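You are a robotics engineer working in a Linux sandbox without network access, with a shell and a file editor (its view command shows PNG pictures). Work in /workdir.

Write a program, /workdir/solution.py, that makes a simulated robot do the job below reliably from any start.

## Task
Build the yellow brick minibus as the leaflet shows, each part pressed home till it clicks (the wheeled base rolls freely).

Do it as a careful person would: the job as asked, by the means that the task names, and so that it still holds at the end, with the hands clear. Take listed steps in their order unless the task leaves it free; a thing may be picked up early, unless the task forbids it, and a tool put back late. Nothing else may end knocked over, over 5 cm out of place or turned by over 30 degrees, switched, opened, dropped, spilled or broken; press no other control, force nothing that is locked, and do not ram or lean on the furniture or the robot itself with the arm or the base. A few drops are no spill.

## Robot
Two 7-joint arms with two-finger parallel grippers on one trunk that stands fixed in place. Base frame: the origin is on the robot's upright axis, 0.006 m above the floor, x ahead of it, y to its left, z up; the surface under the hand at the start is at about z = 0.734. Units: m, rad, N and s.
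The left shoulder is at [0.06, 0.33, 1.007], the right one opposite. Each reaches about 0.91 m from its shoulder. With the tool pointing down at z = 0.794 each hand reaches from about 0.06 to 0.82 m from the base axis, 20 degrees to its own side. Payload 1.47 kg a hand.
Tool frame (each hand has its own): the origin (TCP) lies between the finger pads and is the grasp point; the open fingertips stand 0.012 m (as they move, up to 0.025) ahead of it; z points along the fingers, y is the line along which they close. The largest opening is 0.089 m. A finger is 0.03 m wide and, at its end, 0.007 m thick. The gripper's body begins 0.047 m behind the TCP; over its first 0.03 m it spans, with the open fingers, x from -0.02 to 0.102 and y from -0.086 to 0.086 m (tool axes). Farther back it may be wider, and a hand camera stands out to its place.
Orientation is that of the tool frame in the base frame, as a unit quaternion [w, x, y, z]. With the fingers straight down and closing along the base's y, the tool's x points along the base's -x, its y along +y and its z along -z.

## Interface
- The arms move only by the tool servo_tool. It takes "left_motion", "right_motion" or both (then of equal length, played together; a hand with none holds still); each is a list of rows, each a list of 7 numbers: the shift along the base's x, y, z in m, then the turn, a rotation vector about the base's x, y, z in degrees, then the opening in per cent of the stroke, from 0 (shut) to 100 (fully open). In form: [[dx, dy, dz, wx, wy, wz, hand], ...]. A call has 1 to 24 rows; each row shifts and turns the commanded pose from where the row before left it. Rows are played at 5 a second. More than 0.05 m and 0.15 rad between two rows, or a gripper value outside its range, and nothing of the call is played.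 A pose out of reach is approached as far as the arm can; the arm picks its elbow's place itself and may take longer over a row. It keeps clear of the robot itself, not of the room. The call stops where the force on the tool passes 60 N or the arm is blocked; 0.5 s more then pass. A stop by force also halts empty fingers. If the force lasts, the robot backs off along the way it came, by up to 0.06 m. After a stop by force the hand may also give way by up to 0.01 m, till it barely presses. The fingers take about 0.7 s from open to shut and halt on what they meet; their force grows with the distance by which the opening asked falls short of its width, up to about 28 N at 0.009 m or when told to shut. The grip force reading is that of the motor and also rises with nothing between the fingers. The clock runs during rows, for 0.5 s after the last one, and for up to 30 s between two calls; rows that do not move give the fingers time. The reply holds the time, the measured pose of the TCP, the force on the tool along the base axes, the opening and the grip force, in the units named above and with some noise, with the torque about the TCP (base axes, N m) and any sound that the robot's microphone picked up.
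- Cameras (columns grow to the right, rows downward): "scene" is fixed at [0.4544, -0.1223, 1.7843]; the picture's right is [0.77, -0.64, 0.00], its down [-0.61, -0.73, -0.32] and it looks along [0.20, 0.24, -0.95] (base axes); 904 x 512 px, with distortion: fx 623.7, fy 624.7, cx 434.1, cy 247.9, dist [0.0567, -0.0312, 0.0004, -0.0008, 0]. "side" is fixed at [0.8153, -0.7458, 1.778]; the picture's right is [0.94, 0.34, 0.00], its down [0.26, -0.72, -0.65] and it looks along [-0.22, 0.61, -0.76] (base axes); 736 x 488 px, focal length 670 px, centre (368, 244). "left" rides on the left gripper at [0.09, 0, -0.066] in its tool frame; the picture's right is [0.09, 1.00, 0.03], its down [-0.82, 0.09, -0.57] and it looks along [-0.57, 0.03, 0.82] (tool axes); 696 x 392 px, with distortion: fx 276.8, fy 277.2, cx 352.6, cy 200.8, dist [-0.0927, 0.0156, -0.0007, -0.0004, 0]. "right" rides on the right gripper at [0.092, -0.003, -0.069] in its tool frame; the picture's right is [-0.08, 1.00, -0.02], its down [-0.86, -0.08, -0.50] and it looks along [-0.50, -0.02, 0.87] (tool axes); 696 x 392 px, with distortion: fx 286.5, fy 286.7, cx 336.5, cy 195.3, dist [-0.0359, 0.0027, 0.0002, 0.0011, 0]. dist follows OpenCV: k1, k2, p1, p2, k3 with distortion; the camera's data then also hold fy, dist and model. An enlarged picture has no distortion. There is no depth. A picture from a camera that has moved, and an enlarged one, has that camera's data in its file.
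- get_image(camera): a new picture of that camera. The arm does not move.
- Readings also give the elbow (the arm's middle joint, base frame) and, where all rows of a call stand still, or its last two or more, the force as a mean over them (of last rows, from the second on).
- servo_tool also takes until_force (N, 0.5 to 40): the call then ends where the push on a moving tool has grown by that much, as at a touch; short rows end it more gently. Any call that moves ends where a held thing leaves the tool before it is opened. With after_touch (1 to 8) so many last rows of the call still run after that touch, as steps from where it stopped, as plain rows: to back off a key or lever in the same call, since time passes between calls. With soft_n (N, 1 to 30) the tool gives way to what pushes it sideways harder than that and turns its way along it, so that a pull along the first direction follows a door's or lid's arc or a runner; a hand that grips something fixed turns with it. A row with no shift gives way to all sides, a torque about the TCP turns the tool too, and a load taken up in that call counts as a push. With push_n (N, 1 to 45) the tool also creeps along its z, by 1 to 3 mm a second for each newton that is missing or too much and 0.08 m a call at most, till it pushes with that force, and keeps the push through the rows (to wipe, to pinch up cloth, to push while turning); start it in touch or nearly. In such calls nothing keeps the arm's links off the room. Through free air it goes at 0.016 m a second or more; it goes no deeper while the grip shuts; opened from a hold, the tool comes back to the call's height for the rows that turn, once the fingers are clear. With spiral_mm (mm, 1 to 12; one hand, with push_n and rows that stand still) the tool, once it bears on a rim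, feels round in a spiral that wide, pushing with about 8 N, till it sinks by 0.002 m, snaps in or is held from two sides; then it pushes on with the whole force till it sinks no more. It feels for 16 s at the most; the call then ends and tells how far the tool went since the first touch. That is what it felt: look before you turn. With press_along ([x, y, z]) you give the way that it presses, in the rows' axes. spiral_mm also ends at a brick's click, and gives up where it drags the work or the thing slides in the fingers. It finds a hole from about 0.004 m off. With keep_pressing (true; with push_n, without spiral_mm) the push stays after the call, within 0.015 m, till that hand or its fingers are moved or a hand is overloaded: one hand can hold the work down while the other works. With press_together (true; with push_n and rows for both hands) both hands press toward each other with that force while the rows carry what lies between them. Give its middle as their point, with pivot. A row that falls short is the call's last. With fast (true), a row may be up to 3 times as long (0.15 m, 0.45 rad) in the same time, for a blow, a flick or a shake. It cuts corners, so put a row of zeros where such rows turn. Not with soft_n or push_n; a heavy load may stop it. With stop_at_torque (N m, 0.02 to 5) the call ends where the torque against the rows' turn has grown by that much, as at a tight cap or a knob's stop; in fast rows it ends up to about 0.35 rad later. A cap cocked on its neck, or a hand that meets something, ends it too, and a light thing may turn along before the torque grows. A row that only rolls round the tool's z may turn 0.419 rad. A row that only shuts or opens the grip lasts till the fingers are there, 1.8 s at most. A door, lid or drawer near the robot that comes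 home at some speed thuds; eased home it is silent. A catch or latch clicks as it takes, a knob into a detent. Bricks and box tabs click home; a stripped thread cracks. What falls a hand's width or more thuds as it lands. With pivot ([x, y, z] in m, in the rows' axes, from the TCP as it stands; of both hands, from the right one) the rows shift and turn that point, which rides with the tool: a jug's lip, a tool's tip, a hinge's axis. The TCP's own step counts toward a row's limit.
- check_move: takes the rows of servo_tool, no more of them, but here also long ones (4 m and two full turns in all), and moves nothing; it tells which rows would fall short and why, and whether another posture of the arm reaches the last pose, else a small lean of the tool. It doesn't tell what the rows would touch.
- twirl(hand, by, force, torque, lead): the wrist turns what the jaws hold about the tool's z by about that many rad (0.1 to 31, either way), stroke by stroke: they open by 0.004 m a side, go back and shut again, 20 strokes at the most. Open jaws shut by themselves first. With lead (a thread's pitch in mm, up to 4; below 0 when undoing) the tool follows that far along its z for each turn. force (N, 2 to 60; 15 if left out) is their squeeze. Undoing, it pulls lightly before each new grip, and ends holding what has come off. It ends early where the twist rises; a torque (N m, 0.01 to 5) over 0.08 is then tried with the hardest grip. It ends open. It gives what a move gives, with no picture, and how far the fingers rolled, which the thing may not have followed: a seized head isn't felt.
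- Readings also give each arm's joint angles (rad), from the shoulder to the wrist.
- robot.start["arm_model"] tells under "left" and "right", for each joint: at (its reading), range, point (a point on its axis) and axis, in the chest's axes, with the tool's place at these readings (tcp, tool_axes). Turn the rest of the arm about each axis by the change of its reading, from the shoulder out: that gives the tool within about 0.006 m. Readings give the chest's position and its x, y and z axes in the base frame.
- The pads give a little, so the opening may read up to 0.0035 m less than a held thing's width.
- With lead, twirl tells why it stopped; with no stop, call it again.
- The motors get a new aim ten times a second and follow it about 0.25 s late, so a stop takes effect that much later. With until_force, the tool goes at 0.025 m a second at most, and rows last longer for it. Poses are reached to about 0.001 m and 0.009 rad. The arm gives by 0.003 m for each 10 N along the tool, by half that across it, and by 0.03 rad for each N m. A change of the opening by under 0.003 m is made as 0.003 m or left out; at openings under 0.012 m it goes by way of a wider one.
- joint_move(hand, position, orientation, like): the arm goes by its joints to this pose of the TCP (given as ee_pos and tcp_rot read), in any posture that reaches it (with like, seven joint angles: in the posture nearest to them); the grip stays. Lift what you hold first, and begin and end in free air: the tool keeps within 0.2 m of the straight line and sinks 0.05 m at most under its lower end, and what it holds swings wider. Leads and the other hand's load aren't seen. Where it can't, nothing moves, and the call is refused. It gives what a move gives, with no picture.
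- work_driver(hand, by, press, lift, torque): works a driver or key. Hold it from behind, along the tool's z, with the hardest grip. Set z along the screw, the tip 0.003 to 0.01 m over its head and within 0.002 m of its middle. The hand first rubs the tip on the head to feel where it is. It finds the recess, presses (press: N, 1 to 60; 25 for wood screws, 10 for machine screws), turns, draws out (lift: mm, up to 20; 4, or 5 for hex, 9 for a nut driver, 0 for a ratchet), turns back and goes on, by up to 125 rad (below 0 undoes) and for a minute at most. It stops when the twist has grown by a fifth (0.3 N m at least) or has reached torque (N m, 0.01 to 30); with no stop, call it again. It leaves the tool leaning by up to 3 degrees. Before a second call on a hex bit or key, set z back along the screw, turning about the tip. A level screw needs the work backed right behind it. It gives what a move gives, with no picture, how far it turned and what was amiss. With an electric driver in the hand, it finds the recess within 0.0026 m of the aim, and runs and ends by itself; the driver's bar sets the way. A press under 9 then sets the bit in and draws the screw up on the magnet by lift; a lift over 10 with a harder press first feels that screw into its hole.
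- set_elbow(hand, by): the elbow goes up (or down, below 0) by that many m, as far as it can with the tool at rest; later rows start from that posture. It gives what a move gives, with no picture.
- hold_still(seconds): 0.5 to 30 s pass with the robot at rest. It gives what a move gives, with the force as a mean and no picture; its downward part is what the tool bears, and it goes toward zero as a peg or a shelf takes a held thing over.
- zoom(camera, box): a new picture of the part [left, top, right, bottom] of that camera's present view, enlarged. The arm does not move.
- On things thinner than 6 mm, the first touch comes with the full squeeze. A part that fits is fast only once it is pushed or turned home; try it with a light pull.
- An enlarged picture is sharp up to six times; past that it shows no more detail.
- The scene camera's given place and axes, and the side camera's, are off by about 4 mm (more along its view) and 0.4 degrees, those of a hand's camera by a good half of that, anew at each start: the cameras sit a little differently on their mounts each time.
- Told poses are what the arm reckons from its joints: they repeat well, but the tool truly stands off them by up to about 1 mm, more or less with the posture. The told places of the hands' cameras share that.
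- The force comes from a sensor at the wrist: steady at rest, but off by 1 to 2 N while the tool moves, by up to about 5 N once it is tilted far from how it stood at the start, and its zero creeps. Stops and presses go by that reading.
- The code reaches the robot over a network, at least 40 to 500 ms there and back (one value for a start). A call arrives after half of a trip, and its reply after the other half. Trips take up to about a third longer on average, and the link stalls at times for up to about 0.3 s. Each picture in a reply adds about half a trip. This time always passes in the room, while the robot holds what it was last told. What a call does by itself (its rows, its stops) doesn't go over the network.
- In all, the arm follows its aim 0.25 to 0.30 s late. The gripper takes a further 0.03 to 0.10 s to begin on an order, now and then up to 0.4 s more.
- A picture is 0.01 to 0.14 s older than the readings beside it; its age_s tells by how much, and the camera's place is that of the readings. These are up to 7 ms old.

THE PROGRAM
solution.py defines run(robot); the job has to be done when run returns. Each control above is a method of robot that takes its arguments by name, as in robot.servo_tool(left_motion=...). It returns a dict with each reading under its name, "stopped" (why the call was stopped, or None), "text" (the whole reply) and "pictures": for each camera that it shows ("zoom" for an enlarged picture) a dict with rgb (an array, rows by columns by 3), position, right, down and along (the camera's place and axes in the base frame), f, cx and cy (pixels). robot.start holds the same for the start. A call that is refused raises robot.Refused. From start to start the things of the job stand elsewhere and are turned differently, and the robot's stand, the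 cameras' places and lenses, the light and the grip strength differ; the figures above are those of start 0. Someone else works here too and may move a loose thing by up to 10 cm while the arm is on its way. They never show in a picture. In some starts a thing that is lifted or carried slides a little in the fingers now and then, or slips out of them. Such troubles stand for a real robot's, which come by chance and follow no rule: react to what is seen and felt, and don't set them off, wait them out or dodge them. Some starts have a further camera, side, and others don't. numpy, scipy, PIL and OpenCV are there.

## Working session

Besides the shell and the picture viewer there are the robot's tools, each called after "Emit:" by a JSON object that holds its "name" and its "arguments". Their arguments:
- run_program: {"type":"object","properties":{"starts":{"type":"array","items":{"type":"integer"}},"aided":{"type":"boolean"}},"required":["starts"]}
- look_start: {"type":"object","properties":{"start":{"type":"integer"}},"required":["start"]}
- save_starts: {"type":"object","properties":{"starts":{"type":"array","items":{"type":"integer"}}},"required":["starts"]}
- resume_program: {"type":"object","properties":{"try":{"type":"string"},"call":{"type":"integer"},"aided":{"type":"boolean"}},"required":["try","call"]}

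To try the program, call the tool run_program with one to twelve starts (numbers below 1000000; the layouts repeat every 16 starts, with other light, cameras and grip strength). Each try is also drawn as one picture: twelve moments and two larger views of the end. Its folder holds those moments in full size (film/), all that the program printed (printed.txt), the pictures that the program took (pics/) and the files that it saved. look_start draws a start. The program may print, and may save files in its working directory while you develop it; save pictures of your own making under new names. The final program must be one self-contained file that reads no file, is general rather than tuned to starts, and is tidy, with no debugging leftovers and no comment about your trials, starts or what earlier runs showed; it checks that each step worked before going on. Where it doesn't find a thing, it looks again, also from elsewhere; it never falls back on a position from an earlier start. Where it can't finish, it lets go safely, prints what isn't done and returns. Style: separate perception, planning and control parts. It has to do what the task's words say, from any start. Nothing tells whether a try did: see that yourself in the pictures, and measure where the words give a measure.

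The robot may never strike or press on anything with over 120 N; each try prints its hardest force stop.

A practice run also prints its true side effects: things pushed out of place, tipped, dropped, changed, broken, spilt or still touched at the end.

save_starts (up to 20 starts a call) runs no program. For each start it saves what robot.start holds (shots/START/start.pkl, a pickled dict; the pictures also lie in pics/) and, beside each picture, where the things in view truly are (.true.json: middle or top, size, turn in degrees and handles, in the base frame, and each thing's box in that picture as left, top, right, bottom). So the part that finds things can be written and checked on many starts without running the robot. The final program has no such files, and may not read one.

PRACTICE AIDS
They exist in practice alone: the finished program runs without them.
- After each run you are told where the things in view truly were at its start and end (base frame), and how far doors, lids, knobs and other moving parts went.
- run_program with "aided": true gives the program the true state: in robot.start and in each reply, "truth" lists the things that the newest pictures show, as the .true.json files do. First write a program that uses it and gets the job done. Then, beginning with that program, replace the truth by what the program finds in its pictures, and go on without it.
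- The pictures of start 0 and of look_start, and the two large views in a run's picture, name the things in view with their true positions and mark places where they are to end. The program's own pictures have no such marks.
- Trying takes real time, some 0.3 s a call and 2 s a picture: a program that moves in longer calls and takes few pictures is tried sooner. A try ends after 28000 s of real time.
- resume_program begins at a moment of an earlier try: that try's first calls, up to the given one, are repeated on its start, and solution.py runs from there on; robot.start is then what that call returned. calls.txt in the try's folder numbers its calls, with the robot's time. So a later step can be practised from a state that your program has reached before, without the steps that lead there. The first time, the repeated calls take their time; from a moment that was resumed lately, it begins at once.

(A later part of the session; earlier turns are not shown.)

```bash
cd /workdir && cat dev/p5_ctl.py; ls dev; ls runs | tail -15
```

```text
# ======================================================================================
# Control
# ======================================================================================

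FOLDED = (-0.45, -0.7, 0, 2.35, 0, 1.0, 0)


class Setback(Exception):
    """A step did not work out; it may be tried again."""


class Link:
    """Calls the robot, keeps its latest readings, and counts the parts that clicked and did not pop."""

    def __init__(self, robot):
        self.robot, self.start, self.readings = robot, robot.start, robot.start
        self.clicks = 0

    def call(self, name, **arguments):
        try:
            reply = getattr(self.robot, name)(**arguments)
        except self.robot.Refused as refusal:
            raise Setback(f"the robot refused {name}: {refusal}") from refusal
        sounds = str(reply.get("heard", ""))
        self.clicks += sounds.count("click") - sounds.count("pop")
        if "left_ee_pos" in reply:
            self.readings = reply
        return reply


class Camera:
    def __init__(self, link, name):
        self.link, self.name = link, name
        self.lens = link.start["pictures"][name]
        self.size = np.array(self.lens["rgb"].shape[1::-1])
        self.mount = np.eye(4)
        self.told = Picture(self.lens, self.mount).told

    def pixels(self, points):
        """Where points show in the camera's own picture, with its distortion."""
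        local = apply(inverse(self.told @ self.mount), points)
        flat = np.clip(local[:, :2] / np.maximum(local[:, 2:], 1e-3), -1.7, 1.7)
        k1, k2 = self.lens.get("dist", (0, 0))[:2]
        square = np.minimum((flat ** 2).sum(1, keepdims=True), 2.5)
        return flat * (1 + k1 * square + k2 * square ** 2) * self.lens["f"] + [self.lens["cx"], self.lens["cy"]]

    def shoot(self, low=(0, 0), high=(np.inf, np.inf)):
        low = np.clip(low, 0, self.size - 40)
        box = np.r_[low, np.clip(high, low + 40, self.size)]
        reply = self.link.call("zoom", camera=self.name, box=[int(v) for v in box])
        return Picture(reply["pictures"]["zoom"], self.mount)

    def look_at(self, points):
        pixels = self.pixels(points)
        return self.shoot(pixels.min(0), pixels.max(0))

    def cover(self, points):
        """Overlapping enlarged pictures, sharp enough to show studs, that hold all these points."""
        pixels = self.pixels(points)
        pixels = pixels[((pixels > 0) & (pixels < self.size)).all(1)]
        if not len(pixels):
            return [self.shoot()]
        scale = self.lens["f"] / length(points.mean(0) - self.told[:3, 3])
        tile, rim = self.size * scale / (1.2 / MM), 0.045 * scale
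        extent = np.ptp(pixels, axis=0) + 1
        pace = extent / np.ceil(extent / (tile - 2 * rim))
        middles = pixels.min(0) + (np.unique((pixels - pixels.min(0)) // pace, axis=0) + 0.5) * pace
        return [self.shoot(middle - tile / 2, middle + tile / 2) for middle in np.clip(middles, tile / 2, self.size - tile / 2)]


class Arm:
    """One arm with its gripper and camera. Its load is what it holds, placed in the tool frame."""

    def __init__(self, link, side):
        self.link, self.side = link, side
        self.shoulder = np.add(link.start["chest position"], link.start["arm_model"][side]["point"][0])
        self.camera = Camera(link, side)
        self.bracket = inverse(self.tool) @ self.camera.told
        self.aim, self.tare = self.tool, np.zeros(6)
        self.opening = STROKE
        self.load = self.last_load = None
        self.parked = False

    def reading(self, name):
        return self.link.readings[f"{self.side}_{name}"]

    @property
    def tool(self):
        w, x, y, z = self.reading("tcp_rot")
        return pose(self.reading("ee_pos"), Rotation.from_quat([x, y, z, w]).as_matrix())

    @property
    def wrench(self):
        """The force and the torque on the tool, counted from before its last touch."""
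        return np.r_[self.reading("force"), self.reading("wrist_torque")] - self.tare

    @property
    def width(self):
        return float(np.clip(self.reading("grip_width"), 0, STROKE))

    @property
    def screens(self):
        return finger_screens(self.tool, self.width)

    def is_at(self, goal):
        error = difference(self.tool, goal)
        return length(error[:3]) < 0.01 and length(error[3:]) < 4 * DEG

    def look_at(self, points):
        self.camera.told = self.tool @ self.bracket
        return self.camera.look_at(points)

    def play(self, steps, **options):
        """Plays (shift, turn) steps; tells whether the robot ended them early."""
        rows = []
        for step in np.array(steps, float):
            rows.append([*step[:3].tolist(), *(step[3:] / DEG).tolist(), float(min(100, 100 * self.opening / STROKE))])
            self.aim = pose(self.aim[:3, 3] + step[:3], turn(step[3:]) @ self.aim[:3, :3])
        for first in range(0, len(rows), 24):
            reply = self.link.call("servo_tool", **{f"{self.side}_motion": rows[first:first + 24]}, **options)
            if reply["stopped"]:
                self.aim = self.tool
            if self.load and self.width < 0.01:
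                name, self.load = self.load.kind.name, None
                raise Setback(f"the {name} slipped out of the fingers")
            if reply["stopped"]:
                return True
        return False

    def move(self, goal, stride=0.04, **options):
        self.parked = False
        path = [self.tool] + plan_path(self.shoulder, self.tool, goal, stride)
        stopped = self.play([difference(before, after) for before, after in zip(path, path[1:])], **options)
        self.aim = self.tool
        return stopped

    def relax(self):
        """Takes the load off the arm where it stands."""
        self.play([difference(self.aim, self.tool) / 3] * 3)

    def feel(self, goal, force=3.0, stride=2 * MM):
        """Goes slowly toward a pose; tells whether it met something."""
        self.tare = self.tare + self.wrench
        return self.move(goal, stride, until_force=force)

    def grip(self, opening):
        self.opening = opening
        self.play([np.zeros(6)])

    def let_go(self, gap):
        """Opens the fingers by this much on each side and draws them up."""
        self.load, self.last_load = None, self.load
        self.grip(min(STROKE, self.width + 2 * gap))
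        self.move(raised(self.tool, 0.055), 0.015)

    def swing(self, goal, like):
        """Goes by the joints to a pose, in the posture nearest to these joint angles."""
        x, y, z, w = Rotation.from_matrix(goal[:3, :3]).as_quat().tolist()
        self.link.call("joint_move", hand=self.side, position=goal[:3, 3].tolist(), orientation=[w, x, y, z],
                       like=[float(angle) for angle in like])
        self.aim = self.tool

    def park(self):
        """Folds the arm out of the scene camera's way, elbow up."""
        goal = hand_down(self.shoulder, parking_place(self.shoulder))
        try:
            self.swing(goal, FOLDED)
        except Setback:
            self.move(goal)
        self.parked = True

    def stroke(self, depth):
        """A step that adds to a downward push. The arm bends outward under it, so it also aims inward."""
        outward = turn(Z * bearing(self.shoulder, self.tool[:3, 3])) @ X
        return depth * np.r_[-Z - 0.42 * outward, 0.06 * DEG / MM * np.cross(Z, outward)]

    def alight(self, goal):
        """Goes the last millimetres to a pose in which the load touches, and bears on it lightly."""
        self.tare = self.tare + self.wrench
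        above = raised(goal, 2.1 * MM)
        self.play([difference(self.tool, above), difference(above, goal), self.stroke(1.9 * MM)], until_force=8)

    def press(self, point, most, clicks):
        """Presses straight down on a point up to this force or count of clicks, then takes the load off.

        Each stroke also steers against drift, side force and torque.
        """
        start = self.tool
        lever = point - start[:3, 3]
        for _ in range(20):
            force, torque = np.split(self.wrench, 2)
            missing = most - force[2]
            if self.link.clicks >= clicks or missing < 1.5 or start[2, 3] - self.tool[2, 3] > STUD_HEIGHT + 2 * MM:
                break
            error = difference(self.tool, start) + np.r_[0.6 * MM * force, 0.015 * (torque - np.cross(lever, force))]
            limit = np.array([2 * MM, 2 * MM, 0] + [1 * DEG] * 3)
            self.play([self.stroke(np.clip(0.6 * MM * missing, 1.5 * MM, 4 * MM)) + np.clip(0.7 * error, -limit, limit)])
        self.relax()


Run 023 (32,33,45,47 complete; 46 FAILED at slope; real slip-outs in 46 S0, 47 S10, both recovered) (dev/good_023.py)
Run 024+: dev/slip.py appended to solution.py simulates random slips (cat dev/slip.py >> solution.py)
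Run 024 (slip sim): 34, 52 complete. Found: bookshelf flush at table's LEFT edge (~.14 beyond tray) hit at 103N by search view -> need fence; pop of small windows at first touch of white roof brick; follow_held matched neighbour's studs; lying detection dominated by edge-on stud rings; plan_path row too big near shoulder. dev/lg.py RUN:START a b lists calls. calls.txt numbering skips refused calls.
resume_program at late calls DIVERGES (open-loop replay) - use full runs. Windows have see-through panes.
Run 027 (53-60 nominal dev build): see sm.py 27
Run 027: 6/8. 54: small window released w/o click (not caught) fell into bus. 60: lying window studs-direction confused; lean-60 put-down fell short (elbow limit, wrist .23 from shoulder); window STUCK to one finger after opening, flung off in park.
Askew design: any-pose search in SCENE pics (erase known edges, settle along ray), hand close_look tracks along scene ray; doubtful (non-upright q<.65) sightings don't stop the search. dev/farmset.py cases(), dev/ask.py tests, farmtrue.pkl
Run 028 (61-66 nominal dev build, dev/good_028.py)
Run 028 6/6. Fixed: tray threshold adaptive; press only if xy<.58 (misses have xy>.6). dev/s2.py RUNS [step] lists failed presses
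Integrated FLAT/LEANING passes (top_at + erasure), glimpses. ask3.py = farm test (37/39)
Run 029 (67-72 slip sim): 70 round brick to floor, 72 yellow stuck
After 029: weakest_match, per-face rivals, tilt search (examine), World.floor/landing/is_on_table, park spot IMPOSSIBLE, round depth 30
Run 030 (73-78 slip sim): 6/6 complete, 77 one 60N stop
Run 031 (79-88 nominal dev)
ask.py
ask0.py
ask2.py
ask3.py
build.sh
dbg.py
dist.py
e1.py
e2.py
e3.py
ed.py
farm.py
farmset.py
farmtrue.pkl
good_021.py
good_023.py
good_028.py
good_030.py
lg.py
mkexp.py
mont.py
ov.py
p1_model.py
p2_see.py
p3_table.py
p4_plan.py
p5_ctl.py
p6_job.py
p7_job.py
pr.sh
s1.py
s2.py
s3.py
s4.py
s5.py
slip.py
sm.py
sm.sh
t1.py
t2.py
t20.py
t21.py
t3.py
t30.py
t31.py
t32.py
t33.py
t4.py
t5.py
t6.py
t7.py
t8.py
t9.py
t_lib.py
v0.py
x1.py
x2.py
x3.py
x4.py
x5.py
x6.py
x_lib.py
030_start74
030_start75
030_start76
030_start77
030_start78
031_start79
031_start80
031_start81
031_start82
031_start83
031_start84
031_start85
031_start86
031_start87
031_start88
```

```bash
cd /workdir && cat dev/p6_job.py; cat dev/dbg.py; cat dev/mkexp.py; cat dev/lg.py
```

```text
class Workshop:
    """Both arms and the cameras, with what is known of the table: moves about, looks and handles parts."""

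    def __init__(self, robot):
        self.link = Link(robot)
        self.world = World()
        self.scene = Camera(self.link, "scene")
        self.arms = {side: Arm(self.link, side) for side in ("left", "right")}
        self.shoulders = {side: arm.shoulder for side, arm in self.arms.items()}
        self.helper = None

    # ---- getting about

    def other(self, arm):
        return next(other for other in self.arms.values() if other is not arm)

    def travel(self, arm, goal, below=0.025, stride=0.04):
        """Goes to a pose over everything on the way; `below` is how far hand or load hang under the TCP."""
        if not self.helper:
            self.park(self.other(arm))
        start = arm.tool
        breadth = 0.16 + 0.2 * max(length(start[:2, 2]), length(goal[:2, 2])) ** 2
        safe = self.world.skyline(start[:3, 3], goal[:3, 3], breadth) + below + 0.012
        for stop in plan_climb(arm.shoulder, start, safe) + plan_climb(arm.shoulder, goal, safe)[::-1] + [goal]:
            blocked = arm.move(stop, stride)
            if not blocked and not arm.is_at(stop):
                arm.move(raised(arm.tool, 0.06), stride)
                arm.swing(raised(stop, max(0.0, safe - stop[2, 3]) + 0.06), arm.reading("joint angles"))
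                arm.move(stop, stride)
            if not arm.is_at(stop):
                raise Setback(f"the {arm.side} arm stopped on its way")

    def park(self, arm):
        if not arm.parked:
            lift = self.world.table + 0.22 - arm.tool[2, 3]
            if lift > 0:
                arm.move(raised(arm.tool, lift))
            arm.park()

    def view(self, point, distance, angle, sides=("left", "right")):
        """Brings a hand's camera to where it looks at a point; gives its arm."""
        _, side, goal = plan_view(self.world, {side: self.shoulders[side] for side in sides}, point, distance, angle)
        self.arms[side].opening = STROKE
        self.travel(self.arms[side], goal)
        return self.arms[side]

    # ---- looking

    def calibrate(self, arm):
        """Finds how the hand's camera sits on its bracket, from several views of the base."""
        world = self.world
        sightings, arm.opening = [], STROKE
        for angle, lean, height in ((0, 0, 0.09), (0, 20, 0.09), (-75, 0, 0.07), (-30, -15, 0.1), (20, -20, 0.09),
                                    (75, 0, 0.07)):
            goal = hand_down(arm.shoulder, world.bus[:3, 3] + height * Z, angle * DEG, lean * DEG)
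            goal[:2, 3] -= 0.08 * goal[:2, 2]
            self.travel(arm, goal)
            picture = arm.look_at(apply(world.bus, 1.25 * shape_of(BASE).points))
            place, quality = track_bus(picture, (), world.bus, arm.screens, depth=6 * MM)
            if quality > CLEAR_MATCH:
                sightings.append((picture.told, inverse(picture.pose) @ place))
        if len(sightings) < 4:
            raise Setback("the base was lost from view")
        mount, bus, misfit = solve_mount(sightings)
        if misfit > 3:
            raise Setback("the views of the base disagree")
        arm.camera.mount, world.bus = mount, levelled(bus)
        world.table = bus[2, 3] + PLATE / 2 - DECK

    def align_scene(self):
        """Shifts the scene camera so that it sees the base where the hands' cameras do."""
        bus, scene = self.world.bus, self.scene
        for arm in self.arms.values():
            self.park(arm)
        seen, quality = follow_bus(scene.look_at(around(bus[:3, 3], 0.12)), (), bus)
        shift = bus[:3, 3] - seen[:3, 3]
        if quality > FAIR_MATCH and length(shift) < 0.03:
            scene.mount = inverse(scene.told) @ pose(shift) @ scene.told @ scene.mount

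    def survey(self, thoroughly=False):
        """Maps the table and finds the bus and the parts with the scene camera."""
        world = self.world
        for arm in self.arms.values():
            self.park(arm)
        overview = self.scene.shoot()
        world.trays = TableMap(overview, world.table + 0.75 * TRAY_RIM).trays()
        low, high = world.extent()
        pictures = self.scene.cover(grid(*map(np.linspace, low, high), [world.table]))
        floor, bus, quality = world.floor(low, high), None, 0.0
        if world.bus is not None:
            bus, quality = follow_bus(max(pictures, key=lambda p: p.margin(world.bus[:3, 3])), world.built, world.bus)
        if quality < CLEAR_MATCH:
            bus, quality = max((bus, quality), find_bus(pictures, world.built, floor), key=lambda result: result[1])
        if quality < FAINT_MATCH:
            raise Setback("the bus is nowhere to be seen")
        if not world.built and world.bus is not None and bus[:3, 0] @ world.bus[:3, 0] < 0:
            bus = bus @ BASE.likenesses[1]
        world.bus, world.loose, world.glimpses = levelled(bus), [], []
        table_map = TableMap(overview, world.table)
        world.bare, world.room = table_map.bare_places(world.trays, world.bus[:3, 3])
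        world.leaflet = table_map.leaflet(world.trays, world.bus[:3, 3])
        world.note_missing(detect(pictures, world.missing(), floor, known=world.known()), FAIR_MATCH)
        for lie in (FLAT, LEANING) if thoroughly else (FLAT,):
            if world.missing():
                rest = [picture.without(world.shapes()) for picture in pictures]
                world.note_missing(detect(rest, world.missing(), world.landing(floor, lie), lie=lie))

    def spot(self, arm, picture, kinds, middle, radius, known, lie):
        """The parts of these kinds that a hand's picture shows whole, round a point."""
        floor = self.world.floor(middle[:2] - radius - 0.02, middle[:2] + radius + 0.02)
        return [thing for thing in detect([picture], kinds, floor, arm.screens, known, lie)
                if np.abs(thing.position - middle)[:2].max() < radius and (picture.margin(thing.points) > 0).mean() > 0.95]

    def close_look(self, arm, thing):
        """Looks at a thing and its neighbours with the hand's camera; gives the thing as seen now."""
        world = self.world
        picture = arm.look_at(around(thing.position, 0.085))
        if thing.kind is BASE:
            bus, quality = track_bus(picture, (), thing.pose, arm.screens, 2.0, 15 * MM)
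            if quality < FAIR_MATCH:
                raise Setback("the base is not where it was")
            world.bus, world.table = levelled(bus), bus[2, 3] + PLATE / 2 - DECK
            return Thing(BASE, world.bus)
        world.loose.remove(thing)
        seen = track_either_way(picture, thing, arm.screens + bodies(world.built, world.bus))
        for lie, radius in ((FLAT, 0.15), (LEANING, 0.02)):
            if seen.quality < (CLEAR_MATCH if seen.upright else SURE_MATCH):
                middle = seen.position if seen.quality > FAIR_MATCH else thing.position
                picture = arm.look_at(around(middle, max(radius, 0.085)))
                found = self.spot(arm, picture, [thing.kind], middle, radius, world.known(), lie)
                seen = max([seen] + [other for other in found if world.is_on_table(other.position)],
                           key=lambda other: other.quality + 0.05 * (other is seen))
        if seen.quality < FAIR_MATCH:
            raise Setback(f"the {thing.kind.name} is not where it was")
        seen.pose = levelled(seen.pose)
        kinds = dict.fromkeys(step.kind for step in world.steps_left())
        world.note([seen] + self.spot(arm, picture, kinds, seen.position, 0.085, [Thing(BASE, world.bus), seen], UPRIGHT))
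        return seen

    def search(self, near, angle):
        """Looks with the hands' cameras for the parts that the scene camera does not show."""
        world = self.world
        for place in plan_search(world, near):
            if world.missing() and plan_view(world, self.shoulders, place, 0.26, angle)[0] < 10:
                arm = self.view(place, 0.26, angle)
                picture = arm.look_at(around(place, 0.13))
                world.note_missing(self.spot(arm, picture, world.missing(), place, 0.13, world.known(), FLAT))
        world.trust_glimpses()

    def see_bus(self, picture, screens, slack=1.0):
        bus, quality = follow_bus(picture, self.world.built, self.world.bus, screens, slack)
        if quality < (FAINT_MATCH if length(bus[:3, 3] - self.world.bus[:3, 3]) < 3 * MM else FAIR_MATCH):
            raise Setback("the bus is not where it was")
        self.world.bus = bus

    # ---- handling

    @contextmanager
    def trying(self, tool):
        """Notes a tool pose if it leads to a setback, so that the next plan is another one."""
        try:
            yield
        except Setback:
            self.world.mishaps.append(tool)
            raise

    def approach(self, things, step):
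        """Brings a hand over one of these things and settles, from close by, how to take it."""
        looked = []
        for _ in range(6):
            pick = plan_pick(self.world, things, self.shoulders, step)
            if pick is None:
                break
            arm, hover = self.arms[pick.side], raised(pick.tool, 0.07)
            change = difference(arm.tool, hover)
            near = length(change[:3]) < 0.025 and length(change[3:]) < 20 * DEG
            if looked[-1:] == [arm] and (near or looked.count(arm) > 1):
                return pick
            arm.opening = STROKE
            with self.trying(pick.tool):
                self.travel(arm, hover)
                things = [self.close_look(arm, pick.thing)]
            looked.append(arm)
        raise Setback(f"there is no way to take the {things[0].kind.name}")

    def take(self, pick):
        """Shuts the fingers on a thing; gives the arm that holds it."""
        arm = self.arms[pick.side]
        if not arm.is_at(raised(pick.tool, 0.07)):
            self.travel(arm, raised(pick.tool, 0.07))
        arm.opening = pick.opening
        arm.move(raised(pick.tool, 0.05), 0.008)
        if not arm.feel(raised(pick.tool, 5 * MM), 5, 5 * MM):
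            arm.feel(pick.tool, 5, 2.5 * MM)
        if length(arm.tool[:3, 3] - pick.tool[:3, 3]) < 3 * MM:
            arm.grip(0)
            if abs(arm.width - pick.grasp.width) < 4 * MM:
                self.world.loose = [thing for thing in self.world.loose if thing is not pick.thing]
                arm.load = Thing(pick.thing.kind, inverse(arm.tool) @ pick.thing.pose)
                return arm
            arm.grip(pick.opening)
        self.world.mishaps.append(pick.tool)
        arm.move(raised(arm.tool, 0.06), 0.02)
        raise Setback(f"the fingers did not get hold of the {pick.thing.kind.name}")

    def carry(self, arm, place):
        """Brings the hand's load to a pose."""
        goal = place @ inverse(arm.load.pose)
        below = [tool[2, 3] - part[2, 3] + underside(arm.load.kind, part)
                 for tool, part in ((arm.tool, arm.tool @ arm.load.pose), (goal, place))]
        self.travel(arm, goal, max(0.025, *below), 0.03)

    def put_down(self, arm, place):
        """Carries the hand's load to a pose on the table and lets go of it; gives where it stands."""
        hold = inverse(arm.load.pose)
        with self.trying(place @ hold):
            self.carry(arm, raised(place, 0.05))
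            touched = arm.feel(raised(place, 0.012) @ hold, 5, 5 * MM) or arm.feel(raised(place, -0.012) @ hold)
            if not touched and arm.tool[2, 3] > (place @ hold)[2, 3]:
                raise Setback(f"the {arm.side} arm does not reach down to the table")
        place = levelled(arm.tool @ arm.load.pose)
        arm.let_go(0.01)
        return place

    def reclaim(self, arm):
        """Shuts the fingers again on their last load if it clings to one of them."""
        part, arm.last_load = arm.last_load, None
        if clings(arm.look_at(around(arm.tool[:3, 3], 0.05)), part, arm.tool, arm.width, arm.screens):
            arm.load = part
            arm.grip(0)

    def set_aside(self, arm, step=None):
        """Puts the hand's load down: a part where it can be taken anew, the base where it is built on."""
        world, kind = self.world, arm.load.kind
        if kind is BASE:
            world.bus = self.put_down(arm, plan_work_pose(world, self.shoulders, arm.side, arm.load))
        else:
            place = plan_staging(world, self.shoulders, arm.side, arm.tool, arm.load, step)
            world.loose.append(Thing(kind, self.put_down(arm, place)))

    def fetch(self, step):
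        """Clears the bus and takes a part so that it can be set on; gives the arm that holds it."""
        world = self.world
        for stray in world.in_the_way():
            if stray.kind is not step.kind and stray in world.loose:
                self.set_aside(self.take(self.approach([stray], None)))
        things = [thing for thing in world.in_the_way() or world.loose if thing.kind is step.kind]
        if not things:
            raise Setback(f"no {step.kind.name} is to be seen")
        for _ in range(6):
            pick = self.approach(things, step)
            arm = self.take(pick)
            if pick.direct:
                return arm
            self.set_aside(arm, step)
            things = world.loose[-1:]
        raise Setback(f"there is no good hold of the {step.kind.name}")




# ---------------- development wrapper ----------------
import pickle, time as _time, traceback
np.set_printoptions(precision=2, suppress=True, linewidth=220)
_S = dict(n=0, t=0, log=[], fits=[], states={}, depth=0, truth=None)
def _tw(T):
    v = to_twist(T); return f'{(v[:3]*1000).round(2)}{(v[3:]/DEG).round(2)}'
def _ps(T): return f'{(T[:3,3]*1000).round(1)} h{heading(T)/DEG:.1f} t{np.degrees(np.arccos(min(1,abs(T[2,2])))):.1f}'
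def _p(*a): print(f"{_S['n']:3d} {_S['t']:5.0f}", *a)
class _Rec:
    def __init__(s, r): s.r = r; s.start = r.start; s.Refused = r.Refused
    def __getattr__(s, name):
        def call(**k):
            _S['n'] += 1
            try: rep = getattr(s.r, name)(**k)
            except s.r.Refused as e:
                _p('REFUSED', name, e); _S['log'].append((name, k, str(e))); raise
            _S['t'] = rep.get('time_s', _S['t'])
            for c in rep.get('pictures', {}).values(): c['n'] = _S['n']
            _S['log'].append((name, k, {a: ({c: {x: y for x, y in d.items() if x != 'rgb'} for c, d in b.items()} if a == 'pictures' else b) for a, b in rep.items()}))
            ex = [l for l in rep['text'].split('\n') if l.startswith('heard') or 'first touch' in l]
            st = rep.get('stopped')
            if ex or st and 'as much as was asked' not in st: _p('   !', ex, st)
            return rep
        return call
def _wrap(owner, name, after=None, before=None):
    g = globals(); f = g[name] if owner is None else getattr(owner, name)
    def w(*a, **k):
        if before: before(*a, **k)
        r = f(*a, **k)
        if after: after(r, *a, **k)
        return r
    if owner is None: g[name] = w
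    else: setattr(owner, name, w)
_wrap(Picture, '__init__', lambda r, s, d, m: setattr(s, 'n', d.get('n', 0)))
def _g(f):
    def w(*a, **k):
        try: return f(*a, **k)
        except Setback: raise
        except Exception: print('Traceback', traceback.format_exc()[-700:]); raise
    return w
for _n in ('regroup', 'advance', 'survey', 'place_base', 'calibrate', 'align_scene', 'choose_rear', 'free_hands'): setattr(Builder, _n, _g(getattr(Builder, _n)))
_wrap(Setback, '__init__', lambda r, s, *a: _p('SETBACK', *a))
def _a(r, pics, kinds, *a, **k):
    _p('  detect', [f'{t.kind.name[:9]} {t.quality:.2f}' + '' * 0 + ('' if t.upright else ' LYING') for t in r])
    for p in pics: _S['fits'].append((p.n, p.pose, [(t.kind.name, t.pose, t.quality) for t in r]))
_wrap(None, 'detect', _a)
for _f in ('follow_bus',): _wrap(None, _f, lambda r, p, steps, *a, **k: (_S['fits'].append((p.n, p.pose, [([LEAFLET.index(s) for s in steps], *r)])), _S.update(qb=r[1])))
_wrap(None, 'follow_held', lambda r, p, kind, *a, **k: (_S['fits'].append((p.n, p.pose, [(kind.name, *r)])), _S.update(qh=r[1])))
_wrap(None, 'solve_mount', lambda r, s: _p('  mount', _tw(r[0]), 'base', _ps(r[1]), 'misfit', round(r[2], 2), len(s)))
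_wrap(None, 'plan_pick', lambda r, *a, **k: _S.get('mute') or _p('  pick', r and f'{r.side} cost {r.cost:.1f} direct {r.direct} w {r.grasp.width*1000:.0f} open {r.opening*1000:.0f} at {_ps(r.thing.pose)} grasp {_ps(r.grasp.tool)}'))
def _o(v): return f'{(v[:3]*1000).round(2)}{(v[3:]/DEG).round(1)}'
def _a(r, b, arm, step, *a, **k):
    _p(f"  sight q {_S['qh']:.2f} {_S['qb']:.2f} off", _o(seat_offset(step, b.world.bus, arm.tool @ arm.load.pose)), 'dheld', _o(difference(_S['held'], arm.load.pose)), 'bus', _ps(b.world.bus), 'F', arm.wrench[:3])
_wrap(Builder, 'sight', _a, lambda b, arm, *a: _S.update(held=arm.load.pose))
_wrap(None, 'track_seated', lambda r, p, step, built, bus, *a: (_S['fits'].append((p.n, p.pose, [(step.kind.name, r.pose, r.quality)])), _p(f"  SEATED q {r.quality:.2f} {_S['qb']:.2f}", _o(seat_offset(step, bus, r.pose)), 'bus', _ps(bus), step.title)))
_wrap(Workshop, 'close_look', lambda r, b, arm, t: _p(f'  close {r.quality:.2f}', _o(difference(t.pose, r.pose)), 'up', r.pose[2, :3]))
_wrap(None, 'plan_staging', lambda r, *a: (_S.update(mute=0), _p('  staging', _ps(r), 'up', r[2, :3])), lambda *a: _S.update(mute=1))
_wrap(Arm, 'swing', None, lambda s, goal, like: like is FOLDED or _p('  SWING', s.side, _ps(goal), like))
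_wrap(Builder, 'check_bus', lambda r, b: _p('  CHECKED', len(b.world.built), 'clicks', b.link.clicks, 'missing', [k.name for k in b.world.missing()]))
_wrap(Arm, 'press', lambda r, *a, **k: _S.update(pr=None), lambda s, point, most, c: (_S.update(pr=s.tool), _p('  PRESS', most)))
_wrap(Arm, 'play', lambda r, s, steps, **k: _S.get('pr') is not None and _p('     press', (np.sum(steps, 0) / ([MM]*3+[DEG]*3)).round(1), (difference(_S['pr'], s.tool) / ([MM]*3+[DEG]*3)).round(1), s.wrench))
def _snap(b):
    w = b.world
    _S['states'][_S['n']] = dict(table=w.table, bus=w.bus, built=len(w.built), loose=[(t.kind.name, t.pose) for t in w.loose], trays=[(t.pose, t.half) for t in w.trays],
        leaflet=[(s.normals, s.offsets) for s in w.leaflet], bare=w.bare, room=w.room, scene=b.scene.mount, arms={k: (a.camera.mount, a.opening, a.parked, a.bracket) for k, a in b.arms.items()})
def _restore(b):
    s = _S['resume']['state']; w = b.world; K = {st.kind.name: st.kind for st in LEAFLET}
    w.table, w.bus, w.built, w.bare, w.room, b.scene.mount = s['table'], s['bus'], LEAFLET[:s['built']], s['bare'], s['room'], s['scene']
    w.loose = [Thing(K[n], p) for n, p in s['loose']]; w.trays = [Tray(*t) for t in s['trays']]; w.leaflet = [Solid(*t) for t in s['leaflet']]
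    b.link.clicks = s['built']
    for k, a in b.arms.items(): a.camera.mount, a.opening, a.parked, a.bracket = s['arms'][k][:4]; a.aim = a.tool
_work = Builder.work
def _resumed(b):
    _restore(b); b.prepared = True
    while b.world.steps_left() and len(b.world.built) < _S.get('until', 99): b.persist(b.advance)
Builder.work = lambda b: _resumed(b) if _S.get('resume', {}).get('state') else _work(b)
_wrap(Builder, 'build_next', None, lambda b: (_snap(b), _p('STEP', LEAFLET.index(b.world.steps_left()[0]), b.world.steps_left()[0].title)))
_wrap(Workshop, 'take', lambda r, b, pick: _p('  took w', round(b.arms[pick.side].width*1000, 1), 'err', _tw(inverse(pick.tool) @ b.arms[pick.side].tool), 'F', b.arms[pick.side].wrench[:3]))
_wrap(Builder, 'brace', lambda r, b, arm: _p('  braced', _S['qb'], _tw(inverse(plan_brace(b.world, arm.shoulder)) @ arm.tool), arm.wrench[:3]))
_wrap(None, 'find_bus', lambda r, *a, **k: _p('  find_bus', r[1], r[0] is not None and _ps(r[0])))
_run = run
def run(robot):
    t = _time.time(); c = _time.process_time(); rec = _Rec(robot)
    if 'resume' in _S:
        R = _S['resume']; rec.start = {**R['start'], **robot.start, 'pictures': R['start']['pictures']}
    try: globals().get('experiment', _run)(rec)
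    except Exception: print(traceback.format_exc()[-900:])
    pickle.dump(({k: v for k, v in robot.start.items()}, _S['log'], _S['fits'], _S['states']), open('log.pkl', 'wb'))
    robot.get_image(camera='scene')
    print('real', round(_time.time() - t), 'cpu', round(_time.process_time() - c))
    print(' ' * 2600)
"""mkexp.py RUN:START CALL [expfile]: builds solution.py for resume_program with the state of that moment embedded"""
import sys,pickle,base64,zlib,glob,subprocess,numpy as np
p=sys.argv[1].split(':'); d=sorted(glob.glob(f'/workdir/runs/{int(p[0]):03d}_start{p[1]}'))[0]; n=int(sys.argv[2])
L=pickle.load(open(d+'/log.pkl','rb')); start=L[0]
for c in start['pictures'].values(): c['rgb']=np.zeros_like(c['rgb'])
state=L[3][min(k for k in L[3] if k>=n)] if len(L)>3 else None
fits=[f for f in L[2] if f[0]<=n][-6:]
blob=base64.b64encode(zlib.compress(pickle.dumps(dict(start=start,state=state,fits=fits,n=n)))).decode()
subprocess.run(['bash','/workdir/dev/build.sh'])
with open('/workdir/solution.py','a') as f:
    f.write(f"import base64, zlib\n_S['resume'] = pickle.loads(zlib.decompress(base64.b64decode('{blob}')))\n")
    if len(sys.argv)>3: f.write(open(sys.argv[3]).read())
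print(d.split('/')[-1],n)
"""lg.py RUN:START a b: calls a..b"""
import sys; A=sys.argv[1:]; sys.argv=['x']
from ov import *
np.set_printoptions(precision=3,suppress=True,linewidth=200)
start,log,fits,files=getlog(rundir(A[0]))
for j in range(int(A[1])-1,int(A[2])):
    n,k,r=log[j]
    if not isinstance(r,dict): print(j+1,n,'REFUSED',r,{a:np.round(b,3).tolist() if not isinstance(b,str) else b for a,b in k.items()}); continue
    s=[x for x in k if 'motion' in x]; sd=s[0].split('_')[0] if s else k.get('hand')
    if not sd: print(j+1,n,k); continue
    w,x,y,z=r[sd+'_tcp_rot']; T=pose(r[sd+'_ee_pos'],Rotation.from_quat([x,y,z,w]).as_matrix())
    print(j+1,r['time_s'],n[:5],sd[0],len(k[s[0]]) if s else '',np.sum(k[s[0]],0)[:3] if s else '','->',T[:3,3],f'a{wrist_angle(SH[sd],T)/DEG:.0f} L{lean_of(T)/DEG:.0f}',r[sd+'_grip_width'],r[sd+'_force'],np.round(r[sd+'_joint angles'],2).tolist() if '-j' in A else '',r.get('heard') or '',(r.get('stopped') or '')[:200])
```

```bash
cd /workdir && python3 dev/sm.py 28 66 2>&1 | head -60; python3 dev/sm.py 31 85 2>&1 | head -60
```

```text
028_start66: l9.3*/w64 |S0@59 r1.6/w64... P31. g2.7 P54 C=44 g0.5 |S1@100 l4.5/w64... P30. g2.3 P54 C=29 g0.0 |S2@139 r1.0/w64..... P30 C=25 g0.4 |S3@170 r7.3/w64... P29. g2.1 P54 g0.6 P54 g0.5 g0.5 P54 g0.2 P54 g0.3 P54 g-0.1 P54 |S4@295 l2.0/w64... P28 C=23 g-0.3 |S5@327 l1.2/w32... P14... P14 C=8 g-0.3 |S6@357 r1.9/w32... P14 C=10 g-0.4 |S7@380 l1.5/w64... P28 C=16 g-0.3 |S8@404 l2.9/w64..... P28 C=18 g-0.3 |S9@442 l5.9/w64... P27 C=15 g-0.3 |S10@467 l2.0/w64... P28 C=17 g-0.4 |S11@490 r6.4/w32... P28 C=15 g-0.3 g0.5 g-0.8 g-0.2 g-0.2 g0.2 g-0.1 g-0.1 g0.2 {525 832 CHECKED 12 clicks 12 missing []} {The minibus is built.} {real 1207 cpu 90}
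031_start85: l8.2*/w64 |S0@58 r1.5/w32... P31 C=20 g0.5 |S1@84 l4.1/w64... P30 C=22 g0.0 |S2@109 l0.6/w64... P31 C=17 g-0.1 |S3@131 l1.2/w64... P30 C=26 g0.4 |S4@154 l1.9/w64... P28 C=12 g-0.2 |S5@184 l1.7/w32........... P14... P14 C=12 g-0.4 |S6@234 r2.1/w32... P14 C=8 g-0.5 |S7@257 l0.7/w64... P28 C=11 g-0.2 |S8@280 l4.1/w64... P28 C=11 g-0.2 |S9@312 r4.5/w64..... P28. g0.3 P34 <pop, click@353>=15 g-0.2 P34 g-0.3 g0.0 P34 g-0.1 P34 g-0.1 P34 g0.0 <pop@429> {430 640 SETBACK the fingers missed the yellow slope} g0.2 g-0.4 g0.0 g-0.0 g4.0(q0.09) g0.1 g0.3 g0.0 g0.2 g2.4(q0.04) {443 663 CHECKED 10 clicks 8 missing []} g0.1 P34 g0.3 P34 g0.3 P34 C=19 g0.1 {496 742 SWING left [415.9 58.7 960. ] h-0.4 t0.2 [0.23, -0.002, 0.419, 2.246, 0.0, 0.883, 0.644]} {499 747 SETBACK the fingers missed the yellow slope} g0.4 g-0.4 g0.1 g0.2 g0.2(q0.11) g0.1 g0.1 g0.1 g0.1 g-1.0(q-0.01) {512 769 CHECKED 10 clicks 9 missing []} g0.2 P34 g0.3 P34 g-0.1 P34 g-0.0 <pop@567> {568 849 SETBACK the fingers missed the yellow slope} g0.4 g0.0 g0.1 g0.2 g2.7(q0.08) g0.1 g0.1 g-0.0 g0.1 g-0.7(q0.06) {581 884 CHECKED 10 clicks 8 missing []} g0.1 P34 g0.2 P34 g0.3 P34 C=14 g0.1 {633 958 SWING left [415.9 140.7 960.1] h-0.5 t0.2 [0.113, -0.152, 0.37, 2.398, 0.072, 0.88, 0.426]} P54 |S10@647 r3.9/w64..... P28 C=14 g-0.7 |S11@678 r2.5/w32... P28 C=13 g-0.1 g0.4 g0.4 g0.6 g-0.1 g0.3 g0.4 g0.5 g0.4 {707 1062 CHECKED 12 clicks 12 missing []} {The minibus is built.} {real 1482 cpu 133}
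```

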